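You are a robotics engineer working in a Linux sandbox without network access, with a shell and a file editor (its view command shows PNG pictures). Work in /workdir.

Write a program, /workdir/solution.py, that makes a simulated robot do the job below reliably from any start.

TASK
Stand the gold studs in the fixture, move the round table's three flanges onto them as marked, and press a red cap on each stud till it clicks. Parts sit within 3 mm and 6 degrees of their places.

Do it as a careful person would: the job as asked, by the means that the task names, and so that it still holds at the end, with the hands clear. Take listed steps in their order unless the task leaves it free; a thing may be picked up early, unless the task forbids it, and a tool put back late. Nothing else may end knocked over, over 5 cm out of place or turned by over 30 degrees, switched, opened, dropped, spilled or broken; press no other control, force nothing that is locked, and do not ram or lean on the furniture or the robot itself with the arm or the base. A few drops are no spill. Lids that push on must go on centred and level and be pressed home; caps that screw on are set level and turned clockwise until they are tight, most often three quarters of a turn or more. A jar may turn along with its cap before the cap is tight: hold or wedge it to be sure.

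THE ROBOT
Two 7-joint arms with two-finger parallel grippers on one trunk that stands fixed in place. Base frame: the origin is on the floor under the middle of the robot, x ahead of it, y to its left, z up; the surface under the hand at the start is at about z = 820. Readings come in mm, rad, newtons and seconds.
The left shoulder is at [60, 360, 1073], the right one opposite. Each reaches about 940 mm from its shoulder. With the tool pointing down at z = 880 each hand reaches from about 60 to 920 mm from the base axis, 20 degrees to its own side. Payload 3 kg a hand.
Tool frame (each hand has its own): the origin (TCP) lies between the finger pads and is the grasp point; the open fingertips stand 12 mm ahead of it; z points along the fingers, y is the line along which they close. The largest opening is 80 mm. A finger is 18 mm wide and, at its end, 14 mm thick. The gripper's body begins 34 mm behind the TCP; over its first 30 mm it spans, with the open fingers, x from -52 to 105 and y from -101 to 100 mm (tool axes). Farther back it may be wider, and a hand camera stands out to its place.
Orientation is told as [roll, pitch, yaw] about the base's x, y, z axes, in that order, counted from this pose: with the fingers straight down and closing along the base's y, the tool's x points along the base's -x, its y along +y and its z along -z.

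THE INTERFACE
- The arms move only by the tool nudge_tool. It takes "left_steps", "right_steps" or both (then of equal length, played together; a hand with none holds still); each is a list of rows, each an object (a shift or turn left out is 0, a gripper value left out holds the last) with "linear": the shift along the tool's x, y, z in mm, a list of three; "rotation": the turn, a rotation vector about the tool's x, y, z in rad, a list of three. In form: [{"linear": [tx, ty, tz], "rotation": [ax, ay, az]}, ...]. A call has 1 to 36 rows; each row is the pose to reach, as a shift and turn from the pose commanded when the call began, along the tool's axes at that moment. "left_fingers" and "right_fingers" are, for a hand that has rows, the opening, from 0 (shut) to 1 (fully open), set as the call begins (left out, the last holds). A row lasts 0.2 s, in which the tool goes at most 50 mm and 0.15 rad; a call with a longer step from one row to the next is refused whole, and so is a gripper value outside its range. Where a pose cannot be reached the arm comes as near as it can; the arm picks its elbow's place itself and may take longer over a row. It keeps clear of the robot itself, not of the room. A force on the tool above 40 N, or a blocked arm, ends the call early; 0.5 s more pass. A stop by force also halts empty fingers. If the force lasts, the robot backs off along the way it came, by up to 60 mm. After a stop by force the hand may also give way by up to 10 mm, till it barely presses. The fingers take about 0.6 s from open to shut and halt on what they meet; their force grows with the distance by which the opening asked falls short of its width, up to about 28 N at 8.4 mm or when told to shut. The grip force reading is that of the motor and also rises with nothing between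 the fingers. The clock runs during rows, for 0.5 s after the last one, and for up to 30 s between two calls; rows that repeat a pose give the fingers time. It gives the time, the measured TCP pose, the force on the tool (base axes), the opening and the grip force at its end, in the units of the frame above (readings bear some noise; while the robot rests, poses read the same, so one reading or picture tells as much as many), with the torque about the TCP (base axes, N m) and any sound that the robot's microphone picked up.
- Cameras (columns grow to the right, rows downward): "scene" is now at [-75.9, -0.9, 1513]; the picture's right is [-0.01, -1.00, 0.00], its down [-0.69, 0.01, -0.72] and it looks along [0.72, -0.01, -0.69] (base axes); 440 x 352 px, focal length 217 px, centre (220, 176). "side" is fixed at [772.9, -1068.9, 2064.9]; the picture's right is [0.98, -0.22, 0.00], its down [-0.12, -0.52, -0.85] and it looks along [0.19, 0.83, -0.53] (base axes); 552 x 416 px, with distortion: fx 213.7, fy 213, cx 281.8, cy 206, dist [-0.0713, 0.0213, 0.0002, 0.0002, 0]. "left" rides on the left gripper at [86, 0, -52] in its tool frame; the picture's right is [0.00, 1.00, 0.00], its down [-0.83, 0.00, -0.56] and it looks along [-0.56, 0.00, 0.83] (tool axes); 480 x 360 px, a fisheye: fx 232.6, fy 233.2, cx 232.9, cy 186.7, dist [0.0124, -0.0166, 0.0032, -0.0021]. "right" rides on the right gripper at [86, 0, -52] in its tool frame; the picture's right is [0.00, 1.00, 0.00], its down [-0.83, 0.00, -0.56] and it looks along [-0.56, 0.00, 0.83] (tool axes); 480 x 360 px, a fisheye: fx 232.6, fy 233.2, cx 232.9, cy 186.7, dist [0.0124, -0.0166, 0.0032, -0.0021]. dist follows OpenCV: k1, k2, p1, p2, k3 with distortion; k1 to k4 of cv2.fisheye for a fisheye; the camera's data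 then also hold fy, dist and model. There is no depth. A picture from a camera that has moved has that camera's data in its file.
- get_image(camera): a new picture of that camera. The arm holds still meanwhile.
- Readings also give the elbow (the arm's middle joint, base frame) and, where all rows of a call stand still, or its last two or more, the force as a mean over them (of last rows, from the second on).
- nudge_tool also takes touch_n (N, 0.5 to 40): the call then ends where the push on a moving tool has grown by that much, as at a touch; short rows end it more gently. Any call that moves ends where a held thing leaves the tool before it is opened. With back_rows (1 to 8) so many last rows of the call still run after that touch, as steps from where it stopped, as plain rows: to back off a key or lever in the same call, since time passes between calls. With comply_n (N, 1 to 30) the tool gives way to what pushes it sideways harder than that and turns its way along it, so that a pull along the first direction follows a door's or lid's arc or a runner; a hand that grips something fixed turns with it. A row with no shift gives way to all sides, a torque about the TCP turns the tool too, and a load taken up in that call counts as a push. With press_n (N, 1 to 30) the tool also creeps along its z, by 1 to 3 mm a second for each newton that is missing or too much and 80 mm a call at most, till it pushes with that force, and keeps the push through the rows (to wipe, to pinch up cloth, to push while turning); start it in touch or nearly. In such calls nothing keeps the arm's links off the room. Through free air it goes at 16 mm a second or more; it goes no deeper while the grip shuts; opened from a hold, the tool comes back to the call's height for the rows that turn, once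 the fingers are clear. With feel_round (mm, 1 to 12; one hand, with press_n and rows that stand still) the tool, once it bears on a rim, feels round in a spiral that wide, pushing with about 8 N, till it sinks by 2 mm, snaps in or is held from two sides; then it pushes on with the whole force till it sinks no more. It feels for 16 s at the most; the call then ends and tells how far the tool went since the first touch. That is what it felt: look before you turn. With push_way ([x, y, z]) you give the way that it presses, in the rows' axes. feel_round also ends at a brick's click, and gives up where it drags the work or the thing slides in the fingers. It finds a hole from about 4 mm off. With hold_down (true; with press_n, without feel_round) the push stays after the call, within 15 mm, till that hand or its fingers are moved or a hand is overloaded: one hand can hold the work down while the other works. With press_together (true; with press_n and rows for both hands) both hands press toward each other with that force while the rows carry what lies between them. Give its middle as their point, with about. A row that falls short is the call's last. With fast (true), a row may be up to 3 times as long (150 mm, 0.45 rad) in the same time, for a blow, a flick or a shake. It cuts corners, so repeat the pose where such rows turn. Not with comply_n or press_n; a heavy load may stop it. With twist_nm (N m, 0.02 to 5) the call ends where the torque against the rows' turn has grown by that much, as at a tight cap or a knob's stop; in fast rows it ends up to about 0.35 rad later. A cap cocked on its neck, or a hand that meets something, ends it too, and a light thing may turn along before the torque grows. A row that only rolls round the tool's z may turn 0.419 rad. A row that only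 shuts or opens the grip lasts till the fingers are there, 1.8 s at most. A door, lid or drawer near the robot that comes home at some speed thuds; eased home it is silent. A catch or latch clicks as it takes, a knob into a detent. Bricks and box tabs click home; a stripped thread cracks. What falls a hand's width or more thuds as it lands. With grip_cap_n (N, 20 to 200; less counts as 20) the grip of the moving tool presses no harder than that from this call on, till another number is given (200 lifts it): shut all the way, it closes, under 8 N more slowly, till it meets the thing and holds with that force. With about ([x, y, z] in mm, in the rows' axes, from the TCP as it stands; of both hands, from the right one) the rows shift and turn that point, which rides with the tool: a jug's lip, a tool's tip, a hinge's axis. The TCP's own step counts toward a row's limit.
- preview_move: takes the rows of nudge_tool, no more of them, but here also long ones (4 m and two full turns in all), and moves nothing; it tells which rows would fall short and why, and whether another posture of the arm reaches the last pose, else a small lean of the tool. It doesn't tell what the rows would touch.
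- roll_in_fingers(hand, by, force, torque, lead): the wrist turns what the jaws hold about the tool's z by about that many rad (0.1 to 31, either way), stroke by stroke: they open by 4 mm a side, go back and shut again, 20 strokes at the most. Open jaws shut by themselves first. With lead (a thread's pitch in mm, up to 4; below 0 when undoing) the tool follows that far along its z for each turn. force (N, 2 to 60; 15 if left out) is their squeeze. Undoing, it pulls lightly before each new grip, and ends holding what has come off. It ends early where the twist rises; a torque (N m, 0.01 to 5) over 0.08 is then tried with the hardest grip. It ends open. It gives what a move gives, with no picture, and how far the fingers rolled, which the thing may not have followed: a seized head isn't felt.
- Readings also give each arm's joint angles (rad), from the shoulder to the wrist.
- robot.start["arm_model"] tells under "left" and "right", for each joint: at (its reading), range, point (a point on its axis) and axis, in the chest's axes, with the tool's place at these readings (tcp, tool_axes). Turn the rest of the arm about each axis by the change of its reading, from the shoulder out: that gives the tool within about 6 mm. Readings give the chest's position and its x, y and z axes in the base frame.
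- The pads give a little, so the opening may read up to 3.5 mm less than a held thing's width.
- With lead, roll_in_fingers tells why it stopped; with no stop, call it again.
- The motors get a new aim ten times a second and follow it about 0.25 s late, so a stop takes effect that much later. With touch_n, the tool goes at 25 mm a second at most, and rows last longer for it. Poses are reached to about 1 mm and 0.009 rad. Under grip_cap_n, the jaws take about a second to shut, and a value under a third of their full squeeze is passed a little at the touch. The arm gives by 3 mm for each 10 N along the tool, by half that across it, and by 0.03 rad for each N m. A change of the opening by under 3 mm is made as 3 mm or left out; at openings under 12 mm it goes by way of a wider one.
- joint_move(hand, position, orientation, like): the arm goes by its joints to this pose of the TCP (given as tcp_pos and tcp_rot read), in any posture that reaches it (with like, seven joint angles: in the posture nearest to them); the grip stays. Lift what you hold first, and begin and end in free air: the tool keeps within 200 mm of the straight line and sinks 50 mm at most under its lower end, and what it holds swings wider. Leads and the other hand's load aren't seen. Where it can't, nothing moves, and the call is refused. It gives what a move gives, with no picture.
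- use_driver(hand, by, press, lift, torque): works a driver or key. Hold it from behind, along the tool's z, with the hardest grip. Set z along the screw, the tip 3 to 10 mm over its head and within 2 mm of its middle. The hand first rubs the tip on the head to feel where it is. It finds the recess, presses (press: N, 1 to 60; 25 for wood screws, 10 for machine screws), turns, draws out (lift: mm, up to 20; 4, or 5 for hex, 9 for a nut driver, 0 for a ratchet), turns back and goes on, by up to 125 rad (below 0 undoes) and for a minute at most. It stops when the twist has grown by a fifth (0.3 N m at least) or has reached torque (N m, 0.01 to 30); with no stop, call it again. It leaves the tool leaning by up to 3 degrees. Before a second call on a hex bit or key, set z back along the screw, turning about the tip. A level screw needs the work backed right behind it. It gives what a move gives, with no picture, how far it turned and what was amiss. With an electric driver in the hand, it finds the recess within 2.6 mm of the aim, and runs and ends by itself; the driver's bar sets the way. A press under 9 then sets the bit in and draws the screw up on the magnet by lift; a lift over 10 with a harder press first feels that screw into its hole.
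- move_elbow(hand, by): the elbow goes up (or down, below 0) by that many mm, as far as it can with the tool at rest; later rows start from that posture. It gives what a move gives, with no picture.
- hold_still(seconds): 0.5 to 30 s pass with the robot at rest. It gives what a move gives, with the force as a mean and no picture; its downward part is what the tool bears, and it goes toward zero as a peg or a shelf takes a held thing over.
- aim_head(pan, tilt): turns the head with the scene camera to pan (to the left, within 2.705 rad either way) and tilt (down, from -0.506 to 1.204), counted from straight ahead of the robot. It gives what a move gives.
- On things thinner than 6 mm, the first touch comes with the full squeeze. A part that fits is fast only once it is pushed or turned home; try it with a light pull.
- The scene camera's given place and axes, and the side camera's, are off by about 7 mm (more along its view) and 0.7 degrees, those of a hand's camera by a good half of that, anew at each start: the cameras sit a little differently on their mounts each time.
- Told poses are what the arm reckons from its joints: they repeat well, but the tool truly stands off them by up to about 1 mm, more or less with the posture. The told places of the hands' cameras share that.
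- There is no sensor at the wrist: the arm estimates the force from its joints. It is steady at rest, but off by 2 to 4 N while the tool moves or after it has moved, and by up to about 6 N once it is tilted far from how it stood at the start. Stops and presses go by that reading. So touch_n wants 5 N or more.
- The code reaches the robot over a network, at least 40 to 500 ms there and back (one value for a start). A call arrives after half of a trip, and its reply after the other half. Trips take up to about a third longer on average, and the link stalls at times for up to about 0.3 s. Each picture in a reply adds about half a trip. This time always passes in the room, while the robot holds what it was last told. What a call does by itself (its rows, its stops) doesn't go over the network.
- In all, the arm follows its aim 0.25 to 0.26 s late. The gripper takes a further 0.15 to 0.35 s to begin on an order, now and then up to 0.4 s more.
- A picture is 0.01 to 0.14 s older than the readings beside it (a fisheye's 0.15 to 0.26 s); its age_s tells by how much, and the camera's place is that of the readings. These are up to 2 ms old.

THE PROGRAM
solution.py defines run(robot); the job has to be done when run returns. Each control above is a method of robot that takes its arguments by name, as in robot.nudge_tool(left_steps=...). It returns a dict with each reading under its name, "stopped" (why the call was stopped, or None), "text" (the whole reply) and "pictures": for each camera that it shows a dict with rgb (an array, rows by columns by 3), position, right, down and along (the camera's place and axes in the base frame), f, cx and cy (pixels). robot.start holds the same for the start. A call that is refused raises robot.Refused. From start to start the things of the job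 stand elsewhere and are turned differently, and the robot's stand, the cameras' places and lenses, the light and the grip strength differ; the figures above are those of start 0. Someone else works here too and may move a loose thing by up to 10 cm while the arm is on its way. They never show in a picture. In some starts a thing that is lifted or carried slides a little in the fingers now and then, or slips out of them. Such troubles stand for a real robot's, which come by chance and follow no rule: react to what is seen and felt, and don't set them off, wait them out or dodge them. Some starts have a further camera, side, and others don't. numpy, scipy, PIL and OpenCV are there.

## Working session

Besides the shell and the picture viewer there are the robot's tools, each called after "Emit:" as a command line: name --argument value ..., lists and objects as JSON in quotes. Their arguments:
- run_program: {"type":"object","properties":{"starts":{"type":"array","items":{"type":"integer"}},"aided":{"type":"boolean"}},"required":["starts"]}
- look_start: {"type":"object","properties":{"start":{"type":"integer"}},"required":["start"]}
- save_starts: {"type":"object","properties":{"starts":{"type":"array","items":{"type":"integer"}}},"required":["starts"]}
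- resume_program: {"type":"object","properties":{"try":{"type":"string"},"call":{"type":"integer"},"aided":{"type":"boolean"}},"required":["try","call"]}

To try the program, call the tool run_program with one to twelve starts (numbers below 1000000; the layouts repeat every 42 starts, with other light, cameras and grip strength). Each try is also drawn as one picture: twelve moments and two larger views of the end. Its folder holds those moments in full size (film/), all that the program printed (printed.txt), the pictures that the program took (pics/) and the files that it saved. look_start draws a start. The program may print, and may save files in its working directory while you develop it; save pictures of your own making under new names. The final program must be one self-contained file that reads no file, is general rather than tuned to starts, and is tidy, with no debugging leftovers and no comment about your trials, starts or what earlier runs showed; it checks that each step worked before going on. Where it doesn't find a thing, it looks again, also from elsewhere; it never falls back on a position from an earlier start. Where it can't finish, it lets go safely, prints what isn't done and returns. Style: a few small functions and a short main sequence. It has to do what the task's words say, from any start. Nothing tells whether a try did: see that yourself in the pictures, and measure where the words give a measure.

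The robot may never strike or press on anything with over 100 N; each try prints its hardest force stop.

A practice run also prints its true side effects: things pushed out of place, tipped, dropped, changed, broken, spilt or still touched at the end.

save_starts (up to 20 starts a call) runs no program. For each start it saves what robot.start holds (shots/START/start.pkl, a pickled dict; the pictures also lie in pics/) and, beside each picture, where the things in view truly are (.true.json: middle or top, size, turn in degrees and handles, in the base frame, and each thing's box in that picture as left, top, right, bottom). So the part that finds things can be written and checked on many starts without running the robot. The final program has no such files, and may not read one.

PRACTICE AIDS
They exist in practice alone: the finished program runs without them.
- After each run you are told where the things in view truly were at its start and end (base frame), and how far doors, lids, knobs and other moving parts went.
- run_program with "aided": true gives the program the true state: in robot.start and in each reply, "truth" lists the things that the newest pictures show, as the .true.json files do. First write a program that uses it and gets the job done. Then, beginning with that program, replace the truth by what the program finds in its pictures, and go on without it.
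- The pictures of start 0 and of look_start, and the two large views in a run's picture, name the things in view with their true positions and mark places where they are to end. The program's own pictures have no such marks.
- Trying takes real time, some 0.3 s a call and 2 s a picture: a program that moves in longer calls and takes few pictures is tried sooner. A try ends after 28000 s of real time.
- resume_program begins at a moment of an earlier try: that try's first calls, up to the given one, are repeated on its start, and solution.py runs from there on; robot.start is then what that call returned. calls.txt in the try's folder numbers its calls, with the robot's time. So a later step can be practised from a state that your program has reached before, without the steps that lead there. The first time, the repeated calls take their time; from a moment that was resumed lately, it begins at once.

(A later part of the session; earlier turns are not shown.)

```bash
cd /workdir && cat src/h_*.py src/i_*.py
```

```text
# ---------------------------------------------------------------- gripping

PITCHES = (0, 6, -6, 12, -12, 17, 22, -24, -33, 30, 38, 45, 53)
TIPPING_PITCH = -30
RAKE_HOLDS = combinations(np.arange(-180, 180, 15), (0, 18, 35, 45, 53))      # the hand's turn and pitch


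def tip_drop(pitch):
    """How far the fingers' lowest corner is below the TCP."""
    return 12.5 * np.cos(np.radians(pitch)) + 9 * abs(np.sin(np.radians(pitch)))


def grips(anchor, width, span, yaws, pitches, depths, slides=(0,), cost=0):
    """Ways to pinch a line through the anchor: rows of pose, width and cost.

    The line reaches span[0] along the yaw and span[1] up, both ways. The fingers end at a depth below the anchor, and
    the anchor is a slide ahead of the TCP. Grips that get little of the line between the pads cost more."""
    yaw, pitch, depth, slide = combinations(yaws, pitches, depths, slides)
    poses = pose_at(anchor - heading(yaw) * slide[:, None] + UP * (tip_drop(pitch) - depth)[:, None], yaw, pitch)
    line = (span[0] * heading(yaw) + span[1] * UP)[:, None] * np.linspace(-1, 1, 25)[:, None]
    x, _, z = np.moveaxis((anchor + line - poses[:, None, :3]) @ tool_axes(poses), -1, 0)
    held = np.minimum(np.mean((abs(x) < 8.5) & (z > -7) & (z < 11), 1) * 2 * max(span), 16)
    costs = cost + 0.3 * abs(pitch) + 2 * (16 - held) + 0.5 * abs(slide) + abs(depth - depths[0])
    return np.c_[poses, np.full(len(yaw), width), costs][held > 5]


def top_grips(part):
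    """Grips straight from above on a standing stud or cap."""
    return grips(part.centre, DIAMETER[part.kind], (0, 12), np.arange(0, 360 * part.standing, 15), [0], [3.5])


def tipping_grips(part):
    """Grips from which the wrist can tip a lying part onto its foot, or lay down a cap that is upside down."""
    yaws, slide = ([part.pose[3]], 6 if part.kind == "cap" else 9) if part.lying else (np.arange(0, 360, 30), 2)
    return grips(part.centre, DIAMETER[part.kind], (12, 0), yaws, [TIPPING_PITCH], [5.7], [slide], cost=-70)


def wall_grips(part, angles=(90, 270), sides=(-90,), pitches=(0,)):
    """Grips on a flange with one finger in its middle hole, at angles from its long axis; it tapers toward its ends."""
    rows = []
    for angle in angles:
        taper = np.radians(max(abs(angle % 180 - 90) - 29, 0))
        width = np.round(min((35.5 + 9 * np.sin(taper)) / np.cos(taper), 59) - 18.8)
        anchor, = placed((18.8 + width / 2) * heading([-angle + 180]) - 3 * UP, part.pose)
        rows.append(grips(anchor, width, (9, 0), bearing(anchor - part.centre) - np.array(sides), pitches,
                          (7.2, 6, 5.3, 4.7, 3.5) + (10, 13) * int(part.leaning), cost=0.4 * abs(angle % 180 - 90) + 70 * taper))
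    return np.vstack(rows)


def rake_hands(rakes, turns, pitches):
    """Poses of a hand that holds the rake by its rear stud; with no turn, the fingers point along the rake."""
    return pose_at(placed(np.array([[46, 0, -21]]), rakes)[..., 0, :], rakes[..., 3] + 180 + turns, pitches)


def rake_grips(rake, turns, pitches, costs=0):
    """Grips on either stud of the rake."""
    ends = rake.pose, pose_at(rake.centre, rake.pose[3] + 180, *-rake.pose[4:])
    hands = np.vstack([rake_hands(end, turns, pitches) for end in ends])
    return np.c_[hands, np.full(len(hands), 10), costs + np.tile(0.2 * pitches + 10 * (abs(turns) < 25), 2)]


def any_grips(part):
    """All grips by which a part can be carried; a slanting one turns a lying part as the fingers shut."""
    if part.kind == "rake":
        return rake_grips(part, *RAKE_HOLDS)
    if part.flat:
        return wall_grips(part, np.r_[0, 41:140:7, 180, 221:320:7], (90, -90), PITCHES)
    rows = [] if part.standing else [tipping_grips(part)]
    if not part.lying:
        return np.vstack(rows + [grips(part.centre, DIAMETER[part.kind], (0, 12), np.arange(0, 360, 10), PITCHES,
                                       (3.5, -3, -9, 10), (0, 4, -4, 8, -8))])
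    for slant in np.arange(-82.5, 91, 7.5):
        across = 2 * abs((part.points() - part.centre) @ heading(part.pose[3] + slant + 90)).max()
        rows.append(grips(part.centre, np.ceil(across / 2) * 2 if slant else DIAMETER[part.kind], (11 - abs(slant) / 22, 0),
                          part.pose[3] + slant + np.r_[0, 180], PITCHES, (5.7, 4.3, 3), np.arange(-9, 10, 3),
                          cost=min(abs(slant), 110 - abs(slant))))
    shallow = grips(part.centre + 4 * UP, rows[-1][0, -2], (5, 0), part.pose[3] + np.r_[90, 270], PITCHES, (3.5, 2), cost=60)
    return np.vstack(rows + [shallow])


def way_in(goal, opening, prisms, load, load_prisms):
    """A path from high up, by a point close by, to the goal, that is free for the hand and for the load; or None."""
    back, least = heading(goal[3]) * np.sign(goal[4]), min(room(load, goal, load_prisms), 0.5) - 0.3
    for slope in np.radians([90, 78, 62, 45, 28] if goal[4] else [90]):
        near = shifted(goal, 42 * (UP * np.sin(slope) + back * np.cos(slope)))
        poses = trace([goal, near, shifted(near, 60 * UP)], 4)
        if clear(hand_skin(opening), poses, prisms, 0.9).all() and clear(load, poses, load_prisms, least).all():
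            return [shifted(near, 45 * UP), near, goal]
    return None


def approaches(cell, part, rows, arms, margin):
    """The grips that keep the margin to all sides, the best first: arm, path, opening and the width to expect."""
    others = cell.obstacles(part)
    prisms = widened(others if part.kind in FLANGES else cell.obstacles(), margin - 0.9)
    poses, (widths, costs) = np.tile(rows[:, :-2], (2, 1)), np.tile(rows[:, -2:], (2, 1)).T
    snug = np.arange(len(poses)) >= len(rows)
    openings, costs = widths + np.where(snug, max(3 + 2 * margin, 3.5), 15), costs + 12 * snug
    free = np.zeros(len(poses), bool)
    for width, opening in set(zip(widths, openings)):
        some = np.flatnonzero((widths == width) & (openings == opening))
        some = some[clear(hand_skin(opening), poses[some], prisms, 0.9)]
        free[some] = clear(hand_skin(width)[:2 * len(FINGER)], poses[some], widened(others, min(margin, 0)), 0.9)
    best = np.flatnonzero(free)[np.argsort(costs[free])[:4000]]
    tight = ~clear(hand_skin(20), poses[best], widened(others[1:], margin + 3), 0.9)
    for arm, pose, k in cell.ranked(arms, poses[best], costs[best] + 20 * tight)[:300]:
        load, opening = (part.points() - pose[:3]) @ tool_axes(pose), openings[best[k]]
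        path = way_in(pose, opening, prisms, load, widened(others, min(margin - 2.4, 0)))
        if path:
            yield arm, path, opening, widths[best[k]]


def plain_grips(part):
    return wall_grips(part) if part.flat else top_grips(part)


def at_hand(cell, part):
    """Whether the left hand can take the part from above, well away from the fixture and the round table."""
    x, y, z = cell.station.local(part.centre)
    return ((x < -310 or y < -320) and z < 860 and not part.leaning
            and any(approaches(cell, part, plain_grips(part), [cell.left], 3)))


def confirm(cell, part, view):
    """Fits a part to a close view of it, unless it is hidden there; raises Trouble if it is not in its place."""
    if part.support([view])[0] > 0.4:
        part.fit([view])
        if not part.shows_in([view]):
            cell.parts.remove(part)
            raise Trouble(f"a {part.kind} is not where it was")
        part.orient(view)


def pick(cell, part, choices, arms, margin=2.4):
    """Picks the part up by the best of the grips that `choices` gives; the arm that has it, or None if none can."""
    for _ in range(4):
        option = cell.begin(approaches(cell, part, choices(part), arms, margin))
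        if not option:
            return None
        (arm, (_, near, goal), opening, width), planned, cell.focus = option, part.pose, part.centre
        if opening != arm.opening:
            arm.fingers(opening)
        arm.move(near)
        confirm(cell, part, look(cell, arm))
        turn = part.pose[3] - planned[3]
        shift = part.centre + spin(turn) @ (goal - planned)[:3] - goal[:3]
        if norm(shift) < 2.2 and abs(turn) < (1.5 if part is cell.rake else 8) and part.pose[4] == planned[4]:
            grasp(cell, arm, part, shifted(goal, shift), width)
            return arm
    raise Trouble(f"a {part.kind} was not made out")


def grasp(cell, arm, part, goal, width):
    with arm.visit(goal):
        if norm(arm.pose[:3] - goal[:3]) > 3.5:
            raise Trouble(f"the hand met something on its way to a {part.kind}")
        opening = arm.opening
        arm.fingers(0)
        if not DIAMETER.get(part.kind, min(width, 17)) - 4 < arm.width < width + 2.5:
            arm.fingers(opening)
            raise Trouble(f"the fingers missed a {part.kind}")
        if not part.flat and arm.width < DIAMETER[part.kind] + 2:
            part.pose[3] += wrap(2 * (goal[3] - part.pose[3])) / 2
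        cell.parts.remove(part)
        arm.take(part)


# ---------------------------------------------------------------- putting down

def resting(arm, centres, yaws, pitch):
    """Poses of the hand that set the held part on the bench at these places."""
    poses = pose_at(centres, yaws, pitch)
    poses[:, :2] -= (arm.carried(poses) - poses)[:, :2]
    lowest = min(placed(arm.load(), poses[0])[:, 2].min() + 0.6, placed(hand_skin(0), poses[0])[:, 2].min() - 1.2)
    return shifted(poses, (BENCH - lowest) * UP)


def release(cell, arm):
    part = arm.held
    part.pose, arm.held, cell.focus = arm.carried(arm.pose), None, arm.pose[:3]
    arm.fingers(min(arm.width + 15, 80))
    cell.parts.append(part)
    return part


def handy(cell, arm, pose):
    """Whether the held part, set down from this pose, can be gripped for its next step."""
    part = Part(arm.held.kind, arm.carried(pose))
    part.pose[5] = 0
    if part.flat or part.standing:
        part.pose[4] = 0
        return part.kind == "rake" or at_hand(cell, part)
    return any(approaches(cell, part, tipping_grips(part), cell.arms, 4))


def put_down(cell, arm, poses, costs):
    """Sets the held part down from the best free and handy one of the poses, and checks that it rests there."""
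    prisms, skin = widened(cell.obstacles()[1:], 4), np.vstack([hand_skin(arm.width + 15), arm.load()])
    free = room(skin, poses, prisms, 2) > 1
    poses = [pose for _, pose, _ in cell.ranked([arm], poses[free], costs[free])]
    poses = chain((pose for pose in poses[:150] if handy(cell, arm, pose)), poses)
    paths = (way_in(pose, arm.width + 15, prisms, arm.load(), prisms) for pose in poses)
    option = cell.begin((arm, path[1:]) for path in paths if path)
    if not option:
        raise Trouble(f"there is no place for a {arm.held.kind}")
    with arm.visit(option[1][-1], step=3.5, force=6):
        part = release(cell, arm)
    part.pose[4:] = LYING[part.kind] if part.lying else 0, 0
    part.pose[2] += BENCH - part.points()[:, 2].min()
    confirm(cell, part, look(cell, arm))


def tipped_pitch(arm):
    """The pitch at which the hand sets its part down: on its foot, if the grip allows that."""
    part, pitch = arm.carried(arm.pose), arm.pose[4]
    if arm.held.flat or abs(pitch - TIPPING_PITCH) > 1.5 or abs(part[4]) < 45:
        return pitch
    return min(pitch - part[4] - 7, 60) if part[4] < 0 and abs(wrap(arm.grip[3])) < 25 else pitch + 83 * (part[4] > 135)


def set_aside(cell, arm):
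    """Puts the held part on the free bench before the fixture: standing ones in rows, others in the open."""
    x, y, yaws = combinations([-430, -385, -340], np.arange(-720, 350, 22), np.arange(0, 360, 30))
    places, kind = cell.station.point(x, y, 830), arm.held.kind
    poses = resting(arm, places, yaws, tipped_pitch(arm))
    parts, space = arm.carried(poses), gap(places, cell.obstacles()[1:], 130)
    distance = norm((places - arm.held.centre)[:, :2], axis=1)
    costs, strain = 0.03 * distance + 30 * (distance < 50), cell.left.strain(pose_at(places, -70))
    if arm.held.flat:
        costs += strain + 0.8 * (130 - space) + (kind == "rake") * 0.1 * abs(places[:, 1])
    elif abs(parts[0, 4]) < 45:
        costs += strain + 0.6 * (x + 430) + 500 * (space < 33)
    else:
        next_grips = pose_at(places + 6 * UP, parts[:, 3], TIPPING_PITCH)
        blocked = ~clear(hand_skin(30), next_grips, cell.obstacles()[1:], 5)
        costs += 0.4 * (130 - space) + 12 * (x < -400) + 80 * blocked + np.minimum(*(other.strain(next_grips) for other in cell.arms))
    put_down(cell, arm, poses, costs)


def tidy(cell, part, margin=2.4):
    """Brings a part to the free bench, or one step nearer to standing there; tells whether it could be gripped."""
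    arm = pick(cell, part, any_grips, cell.arms, margin)
    if arm:
        set_aside(cell, arm)
    return bool(arm)
```

```bash
cd /workdir && cat src/j_*.py src/k_*.py
```

```text
# ---------------------------------------------------------------- pushing parts to where the fingers can take them

RAKE_PLACE, RAKE_LEVELS, RAKE_OVER = (-180, -940, 823), (828.5, 834.5), 841.5
RAKE_SKIN = np.vstack([SKINS["rake"], rod(10, (-14, -30), 3) - [46, 0, 0]])
RAKE_EDGES = [      # a point on the edge, the angle of its normal, and how unsure a push with it is
    (34.7, 21.2, 61, 0), (42.6, 16.8, 61, 3), (26.8, 25.6, 61, 3), (49.6, 13, 61, 10), (57.3, 6.5, 30, 22), (59, 0, 0, 26),
    (0, 35.5, 90, 12), (-34.7, 21.2, 119, 0), (-26.8, 25.6, 119, 3)]
FINGERTIPS = ((0, (-14, 14)), (80, (40, 54)), (80, (-54, -40)))      # an opening, and the tip's two sides (tool y)
RAKE_HOLE = [(0, 0, normal, -10) for normal in (30, 90, 150)]       # a lying cap is caught in the middle hole
EASY_PLACES = np.array([      # where the hand gets at a part, and how narrow each place is
    *((-191, y, 0) for y in range(-120, 121, 20)), (-175, -128, 0), (-160, -138, 0), (-145, -143, 0), (-128, -154, 8),
    (-113, -167, 12), (-101, -175, 12), (-89, -181, 10), (-76, -188, 8), (-66, -201, 3), (-55, -208, 3),
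    (-55, -265, 0), (-65, -285, 0), (-70, -305, 0), (-75, -325, 0), (-135, -350, 0)])


def find_rake(cell):
    """Looks for the spare studded flange, which serves as a rake, where it was last or where it belongs."""
    place = cell.rake.centre if cell.rake else cell.station.point(*RAKE_PLACE)
    views = []
    for _ in range(4):
        views += filter(None, [look_at(cell, cell.arms, place * [1, 1, 0] + 823 * UP, None, 65, 200, views)])
        if len(views) > 1:
            rake = best_part("rake", views, grid(120, 6) + [*place[:2], 823])
            if rake.shows_in(views):
                if cell.rake and abs(wrap(rake.pose[3] - cell.rake.pose[3])) > 90:
                    rake.pose[3] += 180
                cell.rake_home = cell.rake_home if cell.rake else rake.pose.copy()
                cell.rake, cell.parts = rake, cell.parts + [rake]
                return
    raise Trouble("the spare flange was not found")


def rake_is_out(cell):
    if not cell.rake:
        return False
    change = cell.rake.pose - cell.rake_home
    return cell.rake.leaning or norm(change[:3]) > 15 or abs(wrap(change[3])) > 15


def fetch_rake(cell):
    """Brings the rake to the free bench, where both hands can take it in any way."""
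    if not any(tidy(cell, cell.rake, margin) for margin in (2.4, 0.3)):
        raise Trouble("the spare flange is out of reach")


def return_rake(cell):
    """Puts the rake back as it was found, by a grip that also suits that place."""
    arm, home = cell.right, Part("rake", cell.rake_home)
    hands = rake_grips(home, *RAKE_HOLDS)[:, :-2]
    costs = 2 * arm.strain(hands) + 500 * (room(hand_skin(25), hands, cell.obstacles(cell.rake)[1:]) < 7)
    if cell.rake.leaning or not pick(cell, cell.rake, lambda rake: rake_grips(rake, *RAKE_HOLDS, costs), [arm]):
        return fetch_rake(cell)
    offsets, turns = np.vstack([ring(0, 1), ring(8, 6)] * 3), np.repeat([0, -5, 5], 7)
    poses = resting(arm, home.centre + offsets, home.pose[3] - arm.grip[3] + turns, arm.pose[4])
    put_down(cell, arm, poses, norm(offsets, axis=1) + abs(turns))


def goals_for(cell, part):
    """The easy places that are in reach, not crowded, and not where the part already is: x, y, z and narrowness."""
    goals = cell.station.point(*EASY_PLACES.T[:2], 822.5)
    hands = pose_at(goals + 15 * UP, bearing(goals - cell.station.origin), 17)
    usable = (np.minimum(*(arm.strain(hands) for arm in cell.arms)) < 85) & (norm((goals - part.centre)[:, :2], axis=1) > 10)
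    crowded = gap(goals, cell.obstacles(part, cell.rake)[FIXED:]) < 30
    return np.c_[goals, EASY_PLACES[:, 2] + 40 * crowded][usable]


def remoteness(cell, goals, points):
    """How far points on the bench are from the goals; a push that is barred counts as a long way."""
    points = (points * [1, 1, 0] + 822.5 * UP)[:, None]
    ways, prisms = goals[:, :3] - points, cell.station.prisms()[1:]
    ahead = gap(points + np.linspace(0.1, 1, 10)[:, None, None, None] * ways, prisms, 6).min(0) < 5
    behind = gap(points - 30 * unit(ways) + 10 * UP, prisms, 16) < 15
    under = np.maximum(TABLE_RADIUS - norm((points[:, 0] - cell.station.origin)[:, :2], axis=1), 0)
    lengths = norm(ways, axis=-1)
    return (lengths + goals[:, 3] + (lengths > 10) * (150 * ahead + 90 * behind)).min(1) + under


def barriers(cell, margin, *ignored):
    """What a pushing tool has to avoid: the furniture, by the margin, and the loose parts."""
    prisms = cell.obstacles(cell.rake, *ignored)
    return np.vstack([widened(prisms[1:FIXED], margin), widened(prisms[FIXED:], 1.5)])


def strokes(cell, part, skin, starts, margin, within, ignored=()):
    """Straight pushes that bring a part nearer to an easy place, and within so much of it: cost, start's number, shift.

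    The best come first; pushes like those that were made before cost more."""
    (poses, ways, doubts), prisms, goals = starts, barriers(cell, margin, part, *ignored), goals_for(cell, part)
    doubts = doubts + sum(30 * (norm(poses[:, :3] - pose[:3], axis=1) + abs(wrap(poses[:, 3] - pose[3])) < 25) for pose in cell.pushes)
    foot, others = part.points()[part.points()[:, 2] < part.centre[2]] + UP, cell.obstacles(part, cell.rake, *ignored)
    k, found, most = np.arange(len(poses)), [], min(within, remoteness(cell, goals, part.centre[None])[0] - 6)
    for length in (0, *range(8, 32, 4), *range(32, 150, 8)):
        moves = max(length - 5, 0) * heading(np.arange(0, 360, 10))
        passable = gap(foot + moves[:, None], others, 4).min(1) > min(gap(foot, others).min(), 0.5) - 0.3
        k = k[passable[ways[k] // 10]]
        k = k[clear(skin, shifted(poses[k], length * heading(ways[k])), prisms)]
        left = remoteness(cell, goals, part.centre + moves)[ways[k] // 10]
        found.append(np.c_[doubts[k] * (0.5 + length / 60) + 0.15 * length + left, k, length * heading(ways[k])][left < most])
    found = np.vstack(found)
    return [(cost, int(k), np.array(shift)) for cost, k, *shift in found[np.argsort(found[:, 0])]]


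def sweep(arm, poses, rise):
    """Feels its way from pose to pose as far as it gets, and comes back; given a rise, it lifts off the last stretch."""
    with ExitStack() as way_back:
        if not any(way_back.enter_context(arm.visit(pose, step=5, force=9)) for pose in poses[:-1]):
            start = arm.pose
            arm.feel(poses[-1], step=5, force=9)
            arm.nudge(between(arm.pose, shifted(arm.pose, rise * UP) if rise else start, 12, 5))


def find_again(cell, part, start, end):
    """Looks for a part after a push from start to end."""
    cell.parts.remove(part)
    cell.pushes.append(start)
    cell.focus = part.centre + (end - start)[:3]
    look_round(cell, cell.focus)


def finger_starts(cell, part, sides):
    """Poses of the hand with the fingertip between two sides (tool y) just behind the part; the ways; how unsure that is."""
    way, yaw, pitch, aside, level = combinations(np.arange(0, 360, 10), np.arange(0, 360, 15), (0, 16, -16, 35), (0, -6, 6), (2, 5, 8))
    poses = pose_at(np.outer(part.points()[:, 2].min() + level + tip_drop(pitch), UP), yaw, pitch)
    tips, ahead = placed(np.array([*product((-9, 9), sides, (12.5, 4))]), poses) * [1, 1, 0], heading(way)
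    slack = 3.5 + np.einsum("ijk,ik->ij", tips - tips.mean(1, keepdims=True), ahead).max(1) + (
        (part.centre - part.points()) @ ahead.T).max(0)
    poses[:, :2] = (part.centre - tips.mean(1) - slack[:, None] * ahead + aside[:, None] * heading(way + 90))[:, :2]
    doubts = 0.5 * abs((way - yaw + 45) % 90 - 45) + 1.5 * abs(aside) + 0.1 * abs(pitch) + level
    return poses, way, doubts + np.minimum(*(arm.strain(poses) for arm in cell.arms))


def finger_plans(cell, found):
    """Arm, path and opening for each stroke (cost, start, shift, opening) that a hand can get to, the best first."""
    for _, start, shift, opening in sorted(found, key=lambda stroke: stroke[0]):
        for arm, pose, _ in cell.ranked(cell.arms, start[None], 0):
            path = way_in(pose, opening, widened(cell.obstacles(), 0.5), np.zeros((0, 3)), [])
            if path:
                yield arm, path + [shifted(pose, shift)], opening


def finger_stroke(cell, part, found, dip=0):
    """Makes the best of the strokes, lower by the dip, and looks for the part again; tells whether there was one."""
    option = cell.begin(finger_plans(cell, found))
    if option:
        (arm, (_, near, start, end), opening), planned, cell.focus = option, part.centre, part.centre
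        arm.fingers(opening)
        arm.move(near)
        confirm(cell, part, look(cell, arm))
        if norm(part.centre - planned) < 3:
            sweep(arm, shifted(np.array([start, end]), -dip * UP), 3 * dip)
            find_again(cell, part, start, end)
    return bool(option)


def shoves(cell, part, within):
    """Pushes with the shut fingers or with one finger of the open hand."""
    for opening, sides in FINGERTIPS:
        starts = finger_starts(cell, part, sides)
        for cost, k, shift in strokes(cell, part, hand_skin(opening), starts, 1.5, within)[:80]:
            yield cost, starts[0][k], shift, opening


def rolls(cell, cap):
    """Strokes of a fingertip just over a lying cap that would roll it nearer to an easy place."""
    way, yaw, behind, aside = combinations(cap.pose[3] + np.r_[-90, 90], np.arange(0, 360, 10), (5, 2, -1, -3), (0, -5, 5))
    moves, goals = (behind + 7)[:, None] * heading(way), goals_for(cell, cap)
    tips = cap.centre + 21 * UP - behind[:, None] * heading(way) + aside[:, None] * heading(way + 90)
    gains = remoteness(cell, goals, cap.centre[None]) - remoteness(cell, goals, cap.centre + moves)
    for opening, sides in FINGERTIPS:
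        starts, skin = pose_at(tips - np.mean(sides) * heading(yaw + 90), yaw), hand_skin(opening) + 3.5 * UP
        free = [clear(skin, shifted(starts, share * moves), barriers(cell, 1, cap)) for share in (0, 1, 2)]
        for k in np.flatnonzero(np.all(free, 0) & (gains > 3)):
            yield abs(aside[k]) - 3 * behind[k], starts[k], 2 * moves[k], opening


def shove(cell, part, within):
    return finger_stroke(cell, part, shoves(cell, part, within))


def roll(cell, part):
    return part.kind == "cap" and part.lying and finger_stroke(cell, part, rolls(cell, part), dip=3.5)


def rake_starts(part):
    """Poses of the rake with an edge just behind the part, the ways to push from them, and how unsure that is."""
    levels = [level for level in RAKE_LEVELS if level - 2 < part.points()[:, 2].max()]
    edges = np.array(RAKE_EDGES + RAKE_HOLE if part.kind == "cap" and part.lying else RAKE_EDGES)
    way, edge, mirror, lean, level = combinations(np.arange(0, 360, 10), range(len(edges)), (1, -1), (0, -12, 12, -24, 24), levels)
    x, y, normal, doubt = (edges[edge] * np.c_[mirror ** 2, mirror, mirror, mirror ** 2]).T
    facing, yaw = heading(way + lean), way + lean - normal
    body = part.points()[part.points()[:, 2] > RAKE_LEVELS[0] - 4]
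    slack = np.where(edge < len(RAKE_EDGES), 4.5 + ((part.centre - body) @ facing.T).max(0), -3)
    rakes = pose_at(part.centre - slack[:, None] * facing - x[:, None] * heading(yaw) - y[:, None] * heading(yaw + 90), yaw)
    rakes[:, 2] = level
    return rakes, way, doubt + 0.5 * abs(lean) + 3 * (level - RAKE_LEVELS[0])


def rake_ways(rake, prisms):
    """Ways for the rake to its first pose: down from above, level in under the round table, and down again."""
    lifted = pose_at([*rake[:2], RAKE_OVER], rake[3])
    for length, early, way in product((0, 30, 60, 95, 130), (0, 16), heading(np.arange(0, 360, 20))):
        path = [shifted(lifted, length * way + 90 * UP), shifted(lifted, length * way), shifted(lifted, early * way), rake]
        if early <= length and (length or way[0] == 1) and clear(RAKE_SKIN, trace(path, 6), prisms).all():
            yield np.array([shifted(path[1], 22 * UP), *path[1:]])


def rake_plans(cell, part, margin, *limits):
    """The strokes that a hand can make, the best first: arm, the rake's path and last rise, and the grip's turn and pitch."""
    (turns, pitches), hand, alone = RAKE_HOLDS, hand_skin(10), Part("rake", pose_at([0, 0, 823], 0))
    usable = np.flatnonzero(clear(hand_skin(25), rake_hands(alone.pose, turns, pitches), alone.prisms(), 1.5))
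    fitting, ways, starts, prisms = {}, {}, rake_starts(part), barriers(cell, 2)
    for _, key, shift in strokes(cell, part, RAKE_SKIN, starts, margin, *limits):
        rake, holds = starts[0][key], fitting.get(key, usable)
        rise = (RAKE_OVER - rake[2]) * (norm(rake[:2] - part.centre[:2]) < 10)
        for share in (0, 1, 0.5, 0.25, 0.75)[key in fitting:]:
            holds = holds[clear(hand, rake_hands(shifted(rake, share * shift), turns[holds], pitches[holds]), prisms)]
            fitting.setdefault(key, holds)
        holds = holds[clear(hand, rake_hands(shifted(rake, shift + rise * UP), turns[holds], pitches[holds]), prisms)]
        costs = 0.2 * pitches[holds] + 10 * (abs(np.sin(np.radians(turns[holds]))) < 0.4)
        for arm, _, k in cell.ranked(cell.arms, rake_hands(rake, turns[holds], pitches[holds]), costs)[:6]:
            turn, pitch = turns[holds[k]], pitches[holds[k]]
            if key not in ways:
                ways[key] = list(islice(rake_ways(rake, barriers(cell, margin)), 30))
            for path in ways[key]:
                hands = rake_hands(trace(path, 5), turn, pitch)
                if arm.strain(hands).max() < 85 and clear(hand, hands, prisms).all():
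                    yield arm, np.vstack([path, shifted(rake, shift)]), rise, turn, pitch
                    break
            else:
                fitting[key] = fitting[key][fitting[key] != holds[k]]


def rake_out(cell, part, *limits):
    """Draws a part some way out from under the round table; tells whether there was a stroke for it."""
    for arm, path, rise, turn, pitch in islice(rake_plans(cell, part, *limits), 12):
        if not cell.rake:
            find_rake(cell)
        if cell.rake.leaning or cell.station.local(cell.rake.centre)[0] > -310:
            fetch_rake(cell)
        hands = rake_hands(path, turn, pitch)
        hands[:, 3] = arm.wound(hands[-2])[3]
        if pick(cell, cell.rake, lambda rake: rake_grips(rake, np.array([turn]), pitch), [arm]):
            if cell.try_travel(arm, hands):
                sweep(arm, hands[1:], rise)
            set_aside(cell, arm)
            find_again(cell, part, *path[-2:])
            return True
    return False


# ---------------------------------------------------------------- assembling

HEIGHTS = {"stud": 851.0, "cap": 860.0, **dict.fromkeys(FLANGES, 839.0)}


def places(cell, kind):
    """Where the middles of the parts of a kind are to end."""
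    ys = [cell.seats[kind]] if kind in FLANGES else [y + end for y in SEATS_Y for end in (46, -46)]
    return cell.station.point(FIXTURE_X, np.array(ys), HEIGHTS[kind])


def offset(cell, part):
    """How far a part is from the nearest place for it."""
    return min(part.centre - places(cell, part.kind), key=norm)


def over_place(cell, part):
    aligned = abs(wrap(2 * (part.pose[3] - cell.station.yaw - 90))) < 8 and norm(part.pose[4:]) < 12 if part.flat else part.standing
    return aligned and norm(offset(cell, part)[:2]) < (2.2 if part.kind == "stud" else 3.5)


def in_place(cell, part):
    return over_place(cell, part) and -4 < offset(cell, part)[2] < 2.2


def free_place(cell, kind):
    taken = [part.centre - offset(cell, part) for part in cell.all(kind) if over_place(cell, part)]
    return next(place for place in places(cell, kind) if all(norm(place - other) > 1 for other in taken))


def hover(cell, arm, poses, lift, opening):
    """Goes to just above the best of the poses, and gives that pose."""
    spaces = room(hand_skin(opening), poses, cell.obstacles(*cell.all(*FLANGES, "cap"))[1:], 12)
    option = cell.begin((arm, [shifted(pose, lift * UP), pose]) for _, pose, _ in cell.ranked([arm], poses, -8 * spaces))
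    if not option:
        raise Trouble("the fixture is out of reach")
    cell.focus = option[1][-1][:3]
    return option[1][-1]


def holding(arm, centre, yaws):
    """Poses of the upright hand that bring the middle of what it holds to the centre."""
    poses = pose_at(centre, yaws)
    return shifted(poses, centre - arm.carried(poses)[..., :3])


def take_up(cell, part):
    """Picks the part up from above with the left hand; if that cannot get at it, the part is moved elsewhere."""
    if not pick(cell, part, plain_grips, [cell.left]):
        gather(cell, [part])
        raise Trouble(f"a {part.kind} was out of the left hand's reach")
    return cell.left


def seat_stud(cell, stud):
    arm, place = take_up(cell, stud), free_place(cell, "stud")
    goal = hover(cell, arm, holding(arm, place, np.arange(0, 360, 30)), 14, 25)
    with arm.visit(shifted(goal, -3 * UP), step=2, force=6):
        if arm.pose[2] > goal[2] + 1.6:
            arm.press(8, feel_round=3)
        if norm((arm.pose - goal)[:3] / [1, 1, 1.3]) > 5:
            raise Trouble("a stud has not found its pocket")
        release(cell, arm)
    stud.pose[:3] = place
    confirm(cell, stud, look(cell, arm))


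def examine(cell, arm):
    """Looks at how a flange sits in the hand."""
    flange, view = arm.held, arm.look().furnish(cell.station.prisms()[:1])
    *centre, yaw, pitch, _ = arm.carried(arm.pose)
    flange.choose([view], np.vstack([pose_at(centre + grid(6, 2), yaw + turn, pitch) for turn in range(-12, 13, 2)]))
    flange.fit([view])
    if not flange.shows_in([view]):
        raise Trouble(f"the {flange.kind} flange was not made out in the hand")
    arm.take(flange)


def lay_flange(cell, flange):
    arm, (place,) = take_up(cell, flange), places(cell, flange.kind)
    examine(cell, arm)
    yaw = cell.station.yaw - 90 - wrap(2 * arm.grip[3]) / 2
    goal = hover(cell, arm, holding(arm, place + 8 * UP, [yaw]), 30, 32)
    with arm.visit(goal, step=2.5, force=6):
        if arm.pose[2] > goal[2] + 12:
            raise Trouble(f"the {flange.kind} flange does not go over its studs")
        release(cell, arm)
    flange.pose[:3] = place + 5 * UP


def cap_stud(cell, cap):
    arm, place = take_up(cell, cap), free_place(cell, "cap")
    goal = hover(cell, arm, holding(arm, place, np.arange(0, 360, 30)), 30, 30)
    with arm.visit(goal, step=2.5, force=6):
        if arm.pose[2] > goal[2] + 15:
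            arm.press(8, feel_round=3)
        if arm.pose[2] > goal[2] + 15:
            arm.grip[4] += 180
            raise Trouble("a cap does not go over its stud; it may be upside down")
        clicked = any(arm.press(force).get("heard") for force in (20, 26))
        release(cell, arm)
    cap.pose[:3] = place + 5 * UP * (not clicked)


def press_home(cell, part):
    """Pushes a flange or a cap down with the fingertips, which also measures how high it sits."""
    arm, place = cell.left, part.centre - offset(cell, part)
    opening, force, top = (34, 10, 3) if part.flat else (0, 30, 12)
    goal = hover(cell, arm, pose_at(place + (top + 12.5) * UP, cell.station.yaw + np.r_[0, 180]), 38, opening)
    arm.fingers(opening)
    with arm.visit(shifted(goal, -3 * UP), step=3, force=6):
        arm.press(force)
        part.pose[:3] = place + (arm.pose[2] - goal[2]) * UP
    if not in_place(cell, part):
        raise Trouble(f"a {part.kind} does not go home")


def inspect(cell):
    """Looks at the whole fixture, each seat from two sides."""
    for y in SEATS_Y:
        review(cell, [view for view in (look_at(cell, [cell.left], cell.station.point(FIXTURE_X, y, 850), yaw, 45, 170)
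                                        for yaw in (35, -35)) if view])


def gather(cell, parts):
    """Brings one of the parts nearer to hand in the surest way there is: with the fingers, else with the rake."""
    parts = sorted(parts, key=lambda part: (cell.station.local(part.centre)[0] > -310, -norm(cell.station.local(part.centre)[:2])))
    small = [part for part in parts if not part.flat]
    beside = [other for other in cell.parts if other not in parts and (other is cell.rake or not over_place(cell, other))
              and gap(np.vstack([part.points() for part in parts]), other.prisms()).min() < 25]
    ways = [(tidy, parts, 2.4), (tidy, parts, 1.4), (tidy, beside, 1.4), (shove, small, 20), (rake_out, small, 5, 22), (rake_out, small, 2, 22),
            (tidy, parts, 0.3), (rake_out, small, 5, 999), (rake_out, small, 2, 999), (shove, small, 999),
            (rake_out, small, 2, 999, small), (roll, small), (tidy, parts, -2.2)]
    if not any(way(cell, part, *options) for way, some, *options in ways for part in some):
        stuck = cell.chance.choice(parts)
        cell.focus, stuck.glimpsed = stuck.centre, True
        raise Trouble(f"a {parts[0].kind} is out of reach")


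def advance(cell):
    """Takes the next step of the job, going by what is known; tells whether there was one."""
    if cell.rake and cell.rake not in cell.parts:
        find_rake(cell)
    take_stock(cell)
    todo = [part for part in cell.all(*NEEDED) if not in_place(cell, part)]
    high = [part for part in todo if part.kind != "stud" and over_place(cell, part)]
    studs, flanges, caps = ([part for part in todo if part.kind in kinds] for kinds in (["stud"], FLANGES, ["cap"]))
    lowered = [part for part in flanges if part.centre[2] < TABLE_TOP]
    remote = [part for part in studs + caps + lowered if part not in high and not at_hand(cell, part)]
    stage = (bool(studs), bool(flanges), bool(caps))
    if high:
        press_home(cell, high[0])
    elif remote:
        gather(cell, remote)
    elif rake_is_out(cell):
        return_rake(cell)
    elif stage != cell.inspected and not studs:
        inspect(cell)
        cell.inspected = stage
    elif studs:
        seat_stud(cell, studs[0])
    elif lowered:
        lay_flange(cell, lowered[0])
    elif flanges:
        gather(cell, flanges)
    elif caps:
        cap_stud(cell, caps[0])
    else:
        return False
    return True


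def recover(cell):
    """After a setback: puts down what the hands still hold, and looks at where it happened."""
    cell.inspected = None
    for arm in cell.arms:
        arm.note(cell.robot.hold_still(seconds=0.5), arm.pose)
        if arm.held and arm.width < 4:
            arm.held, cell.focus = None, arm.held.centre
        if arm.held:
            set_aside(cell, arm)
    if cell.focus is not None:
        on_table = norm(cell.station.local(cell.focus)[:2]) < TABLE_RADIUS and cell.focus[2] > 880
        look_round(cell, np.r_[cell.focus[:2], 895 if on_table else 840])


def work(cell):
    """Goes on step by step till the job is done, or till too many setbacks come in a row."""
    for _ in range(200):
        try:
            if cell.setbacks:
                recover(cell)
            if not cell.seats:
                survey(cell)
            if not advance(cell):
                return
            cell.setbacks = 0
        except (Trouble, cell.robot.Refused) as trouble:
            print("Setback:", trouble)
            cell.setbacks += 1
            if cell.setbacks > 8:
                return


def withdraw(cell, arm):
    """Parks the hand; what it still holds goes to the free bench, or else onto whatever is below it."""
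    with suppress(Trouble, cell.robot.Refused):
        if arm.held:
            set_aside(cell, arm)
    with suppress(Trouble, cell.robot.Refused):
        if arm.held:
            with arm.visit(pose_at([*arm.pose[:2], BENCH], *arm.pose[3:])):
                release(cell, arm)
        cell.park(arm)


def report(cell):
    missing = {kind: count - sum(in_place(cell, part) for part in cell.all(kind)) for kind, count in NEEDED.items()}
    undone = [f"{count} {kind}{' flange' * (kind in FLANGES)} not in place" for kind, count in missing.items() if count]
    undone += ["the spare flange is not back in its place"] * int(rake_is_out(cell))
    print("Not done: " + ", ".join(undone) if undone else "Done.")


def run(robot):
    cell = Cell(robot)
    work(cell)
    for arm in cell.arms:
        withdraw(cell, arm)
    report(cell)
```

```bash
cd /workdir && cat dev.py t_cfg.py t_chaos.py lg.sh ed.py ol.py t_x.py gs.sh; cat t_grasp.py sim0.py
```

```text
# ---- dev hooks
import pickle, time, functools, traceback, builtins, copy
np.set_printoptions(precision=1, suppress=True, linewidth=200)
REC=[]; T0=time.time(); STATE={'t':0,'truth':[],'calls':0,'depth':0,'cell':None,'last':None}
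LOG=open('log.txt','w')
def log(*a): builtins.print('[%4.0f|%4.0f|c%d|v%d]'%(STATE['t'],time.time()-T0,STATE['calls'],len(REC))+' '*STATE['depth'],*a,flush=True,file=LOG)
NP=[0]
def print(*a):
    NP[0]+=1; log('###',*a)
    if NP[0]<9 or 'one' in a[0]: builtins.print('[%d]'%STATE['t'],' '.join(map(str,a))[:110])
def nm(p):
    if isinstance(p,Part):
        c=STATE['cell']
        return '%s%s'%(p.kind,np.r_[c.station.local(p.centre),p.pose[3:5+bool(p.leaning)]] if p.pose is not None else '')
    if isinstance(p,Arm): return p.side
    if isinstance(p,(list,tuple)): return '['+' '.join(nm(q) for q in p[:12])+']'
    if isinstance(p,(Cell,View)) or callable(p): return ''
    if isinstance(p,np.ndarray) and p.size>7: return 'A%s'%(p.shape,)
    return str(p)
KINDS={'gold stud':'stud','red thread cap':'cap','brass flange':'brass','copper flange':'copper','blue flange':'blue','bare studded flange':'rake'}
def true_of(part):
    ts=[t for t in STATE['truth'] or [] if KINDS.get(t.get('name'))==part.kind]
    if not ts: return ''
    key=lambda t: np.array(t.get('centre',t.get('middle',[0,0,0])),float)
    t=min(ts,key=lambda t:norm(key(t)-part.centre))
    return 'err %s tyaw %s tilt %s'%(part.centre-key(t),t.get('yaw'),t.get('tilt'))
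class Spy:
    def __init__(s,r): s.r=r; s.start=r.start; s.Refused=r.Refused
    def __getattr__(s,n):
        def call(**k):
            STATE['calls']+=1
            r=getattr(s.r,n)(**k); STATE['t']=r.get('time_s',STATE['t'])
            if n=='get_image': STATE['truth']=r.get('truth'); STATE['last']=r['pictures'][k['camera']]
            if n=='preview_move' and 'every row is in reach' not in r['text']: log('preview:',r['text'][:110])
            if n=='nudge_tool':
                side='left' if 'left_steps' in k else 'right'
                if r['stopped'] or r.get('heard') or 'press_n' in k or 'touch_n' in k or side+'_fingers' in k:
                    c=STATE['cell']; p=np.array(r[side+'_tcp_pos'])
                    log('nudge',side[0],{a:(round(b,2) if isinstance(b,float) else b) for a,b in k.items() if 'steps' not in a},'@',c.station.local(p) if c.station else p,'F',np.array(r[side+'_contact_force']),'w',r[side+'_grip_width'],'stop:',str(r['stopped'])[:70],r.get('heard') or '', r['text'].split('\n')[0][:150] if 'feel_round' in k else '')
            return r
        return call
_look=Arm.look
def _look2(self):
    v=_look(self)
    pickle.dump(dict(pic=dict(STATE['last']),side=self.side,pose=self.pose.copy(),axes=self.axes.copy(),width=self.width,mount=self.mount.copy(),truth=STATE['truth']),open('view%03d.pkl'%len(REC),'wb'))
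    REC.append(0); return v
Arm.look=_look2
def traced(name,after=None,before=True):
    f=globals()[name]
    def g(*a,**k):
        if before: log(name,*[nm(x) for x in a],k or '')
        STATE['depth']+=1
        try: r=f(*a,**k)
        finally: STATE['depth']-=1
        if after: after(r,*a)
        return r
    globals()[name]=g
for _n in 'seat_stud lay_flange cap_stud press_home inspect tidy shove roll rake_out return_rake fetch_rake recover set_aside look_round find_rake grasp'.split(): traced(_n)
traced('confirm',lambda r,c,p,v: log('confirm',nm(p),'sup %.2f %.2f'%p.support([v]),true_of(p)),False)
traced('examine',lambda r,c,a: log('examine',nm(a.held),'grip',a.grip,true_of(a.held)),False)
traced('review',lambda r,c,v: log('review',len(v),'lacking',lacking(c),*[nm(p) for p in c.parts if any(norm(p.centre-w.eye)<270 for w in v)]),False)
traced('calibrate',lambda r,a,v,s: log('calibrate',a.side,r[0].origin,'%.2f %.2f'%(r[0].yaw,r[1]),a.mount*[1,1,1,57,57,57]),False)
_sweep=sweep
def sweep(arm,poses,rise):
    c=STATE['cell']; log('sweep',arm.side,*[np.r_[c.station.local(p[:3]),p[3:]] for p in poses],'rise',rise,'grip',arm.grip if arm.held else ''); _sweep(arm,poses,rise)
traced('find_again')
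_nudge=Arm.nudge
def _nudge2(self,poses,**o):
    r=_nudge(self,poses,**o)
    if not o and (norm(self.pose[:3]-poses[-1,:3])>4 or norm(self.pose[3:]-poses[-1,3:])>2): log('SHORT',self.side,'at',self.pose,'goal',poses[-1],'rows',len(poses),'from',poses[0],'joints',np.round(r[self.side+'_joint angles'],2).tolist(),r['text'].split('\n')[0][:200])
    return r
Arm.nudge=_nudge2
_advance=advance
LIMIT=3600; GATHER_ONLY=False
def advance(cell):
    if STATE['t']>LIMIT: print('Not done: time limit'); return False
    r=cell.robot; cell.robot=None
    for a in cell.arms: a.robot=None
    pickle.dump(dict(calls=STATE['calls'],cell={k:v for k,v in cell.__dict__.items() if k in('focus','inspected','setbacks','rake_home','seats','pushes')},station=(cell.station.origin,cell.station.yaw),parts=[(p.kind,p.pose) for p in cell.parts],arms=[(a.mount,a.bias,a.pose,a.opening) for a in cell.arms]),open('state%04d.pkl'%STATE['calls'],'wb'))
    cell.robot=r
    for a in cell.arms: a.robot=r
    return _advance(cell)
_init=Cell.__init__
def _init2(self,robot): STATE['cell']=self; _init(self,robot)
Cell.__init__=_init2
def restore(cell,d):
    cell.__dict__.update(d['cell']); cell.station=Station(*d['station']); cell.parts=[Part(*p) for p in d['parts']]
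    cell.rake=next((p for p in cell.parts if p.kind=='rake'),None)
    for a,(m,b,p,o) in zip(cell.arms,d['arms']): a.mount,a.bias,a.opening=m,b,o; a.note(cell.robot.start,p)
    STATE['calls']=d['calls']
_seat=seat_stud
def seat_stud(*a):
    if GATHER_ONLY: print('gather done'); raise SystemError
    _seat(*a)
_run=run
def run(robot):
    try: _run(Spy(robot))
    except SystemError: pass
    except Exception:
        log(traceback.format_exc()); builtins.print(traceback.format_exc()[-700:])
FLANGE_MODE=(0,1,5,10,11,13,22); LIMIT=2400
import os
try: START=int(os.getcwd().split('start')[-1].split('/')[0])
except Exception: START=0
log('cwd',os.getcwd(),START)
RNG=np.random.default_rng(START); MODE='flange' if START%42 in FLANGE_MODE else 'job'; DROPS=[]
_move=Arm.move
def _move2(self,*goals):
    c=STATE['cell']
    if self.held:
        poses=trace([self.pose,*goals],26,7.5); loc=c.station.local(self.carried(poses)[:,:3])
        log('carry',self.held.kind,*[np.r_[c.station.local(g[:3]),g[3:5]].round().astype(int) for g in [self.pose,*goals]])
        risky=np.flatnonzero((loc[:,0]>-300)&(np.hypot(loc[:,0],loc[:,1])>150))
        assembling=loc[-1,0]>-260 and self.held.kind!='rake'
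        from_table=self.held.kind in FLANGES and loc[0,2]>915 and loc[-1,0]<-300
        p=(0.9*from_table if MODE=='flange' else 0.3*assembling*(len(DROPS)<5))
        if len(risky) and RNG.random()<p:
            k=RNG.choice(risky); DROPS.append(k); log('CHAOS drop',self.held.kind,loc[k])
            if k>2: _move(self,*poses[:k-2])
            rest=poses[max(k-2,0):k+2]
            self.nudge(rest,**{self.side+'_fingers':(self.width+16)/80}); self.fingers(0); self.check_load()
            log('CHAOS did not drop')
            return _move(self,goals[-1])
    return _move(self,*goals)
Arm.move=_move2
_adv2=advance
def advance(cell):
    if MODE=='job': return _adv2(cell)
    if STATE['t']>1200: print('Not done: time limit'); raise SystemError
    take_stock(cell)
    rem=[p for p in cell.all(*FLANGES) if not at_hand(cell,p)]
    log('flanges',*[nm(p)+' '+true_of(p) for p in cell.all(*FLANGES)])
    if not rem: print('flanges done'); raise SystemError
    low=[p for p in rem if p.centre[2]<885]
    gather(cell,low or rem); return True
#!/bin/bash
# lg.sh run from to [width]: compact log between sim times
awk -v a=$2 -v b=$3 '{t=substr($0,2,4)+0; if(t>=a&&t<=b) print}' runs/$1/log.txt | sed -E "s/^\[ *([0-9]+)\| *[0-9]+\|c([0-9]+)\|v([0-9]+)\] */\1 c\2 v\3 /; s/np.float64//; s/stop: None//; s/ +/ /g; s/\[ /[/g; s/'//g; s/(left|right)_fingers/f/" | cut -c1-${4:-190}
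import glob
def sub(f,a,b):
    f=glob.glob(f'/workdir/src/{f}_*.py')[0]; s=open(f).read(); assert s.count(a)==1,(f,s.count(a),a); open(f,'w').write(s.replace(a,b))
def cut(f,a,b,new):
    """replace from the start of a up to (not including) b; b=None: to the end"""
    f=glob.glob(f'/workdir/src/{f}_*.py')[0]; s=open(f).read(); assert s.count(a)==1,(f,s.count(a),a); i=s.index(a); j=len(s) if b is None else s.index(b,i+1); open(f,'w').write(s[:i]+new+s[j:])
from lib import *
import pickle,glob,json,time
np.set_printoptions(precision=2,suppress=True,linewidth=200)
C=json.load(open('/workdir/centres.json'))
class FA: pass
CASTS={}
def loadview(f,mount=None):
    d=pickle.load(open(f,'rb')); a=FA(); a.casts=CASTS.setdefault(d['side']+f[:-12],[]); a.pose,a.axes,a.width,a.mount=d['pose'],d['axes'],d['width'],d['mount'] if mount is None else mount
    v=View(d['pic'],a); v.side=d['side']; v.truth=d['truth']; v.pose=d['pose']; v.name=f; v.rec=d; return v
def loadrun(run): return [loadview(f) for f in sorted(glob.glob(f'/workdir/runs/{run}/view*.pkl'))]
def start_of(run): return int(run.split('start')[1])
def dots(v,sets,s=2,crop=None,text=None):
    x0,y0,x1,y1=crop or (0,0,480,360)
    im=cv2.resize(np.ascontiguousarray(v.rgb[y0:y1,x0:x1,::-1]),None,fx=s,fy=s,interpolation=cv2.INTER_CUBIC)
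    for pts,col in sets:
        if len(pts):
            for u,w in (v.project(pts)+.5-[x0,y0])*s-.5: cv2.circle(im,(int(round(u)),int(round(w))),1,col,-1)
    if text: cv2.putText(im,text,(3,14),0,.5,(0,255,0),1)
    return im
def sheet(ims,cols,out='/workdir/v/m1.png'):
    h=max(i.shape[0] for i in ims);w=max(i.shape[1] for i in ims)
    ims=[cv2.copyMakeBorder(i,0,h-i.shape[0],0,w-i.shape[1],0) for i in ims]
    while len(ims)%cols: ims.append(np.zeros_like(ims[0]))
    cv2.imwrite(out,np.vstack([np.hstack(ims[i:i+cols]) for i in range(0,len(ims),cols)]))
ALL=json.load(open('/workdir/all_truth.json'))
KIND={'gold stud':'stud','red thread cap':'cap','brass flange':'brass','copper flange':'copper','blue flange':'blue','bare studded flange':'rake'}
def calibrated(run):
    V=loadrun(run); s=start_of(run)%42; V[0].furnish([block(-2000,2000,-2000,2000,BENCH)]); sc,S=spot_station(V[0]); info=[]
    for side in('left','right'):
        a=FA(); a.mount=np.zeros(6); vs=[v for v in V[1:] if v.side==side]
        S2,q=calibrate(a,vs,S); info.append((q,a.mount,S2))
        if side=='left': S=S2
    return V[1:],S,info
from sim0 import *
for run in sorted(glob.glob('runs/03[23]_*')):
    st=sorted(glob.glob(f'{run}/state*.pkl'))
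    if not st: continue
    d=pickle.load(open(st[0],'rb')); S=Station(*d['station'])
    v=loadview(f'{run}/view001.pkl'); v.remount(d['arms'][0][0]); measure_trays(S,v)
    tr=[t for f in sorted(glob.glob(f'{run}/view00*.pkl')) for t in pickle.load(open(f,'rb'))['truth'] or [] if 'green' in t['name']]
    print(run[5:],S.trays,[(S.local(np.array(t['centre'],float))[:2].round(),t['yaw'],t.get('size')) for t in tr[:1]])
#!/bin/bash
(timeout 560 python t_grasp.py ${1:-0} > /tmp/g0.txt 2>&1 &) ; timeout 560 python t_grasp.py ${2:-1} > /tmp/g1.txt 2>&1; while pgrep -f t_grasp.py >/dev/null; do sleep 3; done; cat /tmp/g0.txt /tmp/g1.txt | sort -n | awk 'NF>2' | sed -E 's/ [0-9]+s ;/;/g; s/->[a-zA-Z]*/>/g; s/ p[0-9]+//g' | cut -c1-330
from sim0 import *
import sys
def graspable(c,p,m): return next(approaches(c,p,any_grips(p),c.arms,m),None)
def name(c,p): return '%s%s(%d,%d)'%(p.kind,'L'*int(p.lying),*c.station.local(p.centre)[:2])
for s in [int(a) for a in sys.argv[1].split(',') if a] if ',' in sys.argv[1] else range(int(sys.argv[1]),42,2):
    c=world(s); t=time.time(); out=[]; c.rake=Part('rake',pose_at([0,0,823],0)); n=0
    for p in c.all('stud','cap'):
        x,y,_=c.station.local(p.centre)
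        if y<-460 or x<-240: c.parts.remove(p)
    while c.all('stud','cap') and n<9:
        left=sorted(c.all('stud','cap'),key=lambda p:-norm(c.station.local(p.centre)[:2])); done=False
        for m in (2.4,1.4,'shove','rake5','rake2',0.3,'rake5a','rake2a','shovea','rake2i',-2.2):
            for p in left:
                if m=='roll' and not(p.kind=='cap' and p.lying): continue
                if m in('shove','shovea'):
                    t1=time.time(); o=next(finger_plans(c,shoves(c,p,999 if m[-1]=='a' else 20)),None)
                    if o:
                        d=(o[1][-1]-o[1][-2])[:3]; a=name(c,p); p.pose=shifted(p.pose,d-4*unit(d)); n+=1
                        out.append('%s %s->%s p%d o%d %.0fs'%(m,a,name(c,p)[-11:],o[1][-1][4],o[2],time.time()-t1)); done=True; break
                elif str(m)[:4]=='rake':
                    t1=time.time(); o=next(rake_plans(c,p,int(m[4]),999 if m[-1] in 'ai' else 22,left if m[-1]=='i' else ()),None)
                    if o:
                        d=o[1][-1,:3]-o[1][-2,:3]; a=name(c,p); p.pose=shifted(p.pose,d-5*unit(d)); n+=1
                        out.append('R%s %s->%s p%d %.0fs'%(m[4:]+'H'*int(o[2]>0),a,name(c,p)[-11:],o[4],time.time()-t1)); done=True; break
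                elif norm(c.station.local(p.centre)[:2])>170 and graspable(c,p,m):
                    c.parts.remove(p); done=True
                    if m<2: out.append('m%.1f %s'%(m,name(c,p)))
            if done: break
            if '-v' in sys.argv: print('  no',m,'%.0fs'%(time.time()-t),out[-1:],flush=True)
        if not done: break
    print(s,'%.0fs'%(time.time()-t),' ; '.join(out),'| LEFT' if c.all('stud','cap') else '',*[name(c,p) for p in c.all('stud','cap')],flush=True)
# offline world from truth
from ol import *
class FakeRobot:
    start={**{s+'_tcp_pos':np.array([400,480*g,1080.]) for s,g in(('left',1),('right',-1))},**{s+'_tcp_rot':[0,0,0] for s in('left','right')},**{s+'_grip_width':80 for s in('left','right')}}
def world(s):
    c=Cell(FakeRobot()); c.station=Station(np.array([*C[str(s)],0.]),0.)
    for t in ALL[str(s)]:
        k=KIND[t['name']]; ce=np.array(t['centre'],float)
        if k in FLANGES: pose=pose_at(ce,t['yaw'])
        elif t['tilt']<45: pose=pose_at(ce+[0,0,.5*(ce[2]==838)],0)
        elif k=='cap': pose=pose_at(ce,t['yaw']-90,-t['tilt'])
        else: pose=pose_at(ce,t['yaw']+90,-97)
        c.parts.append(Part(k,pose))
    return c
```

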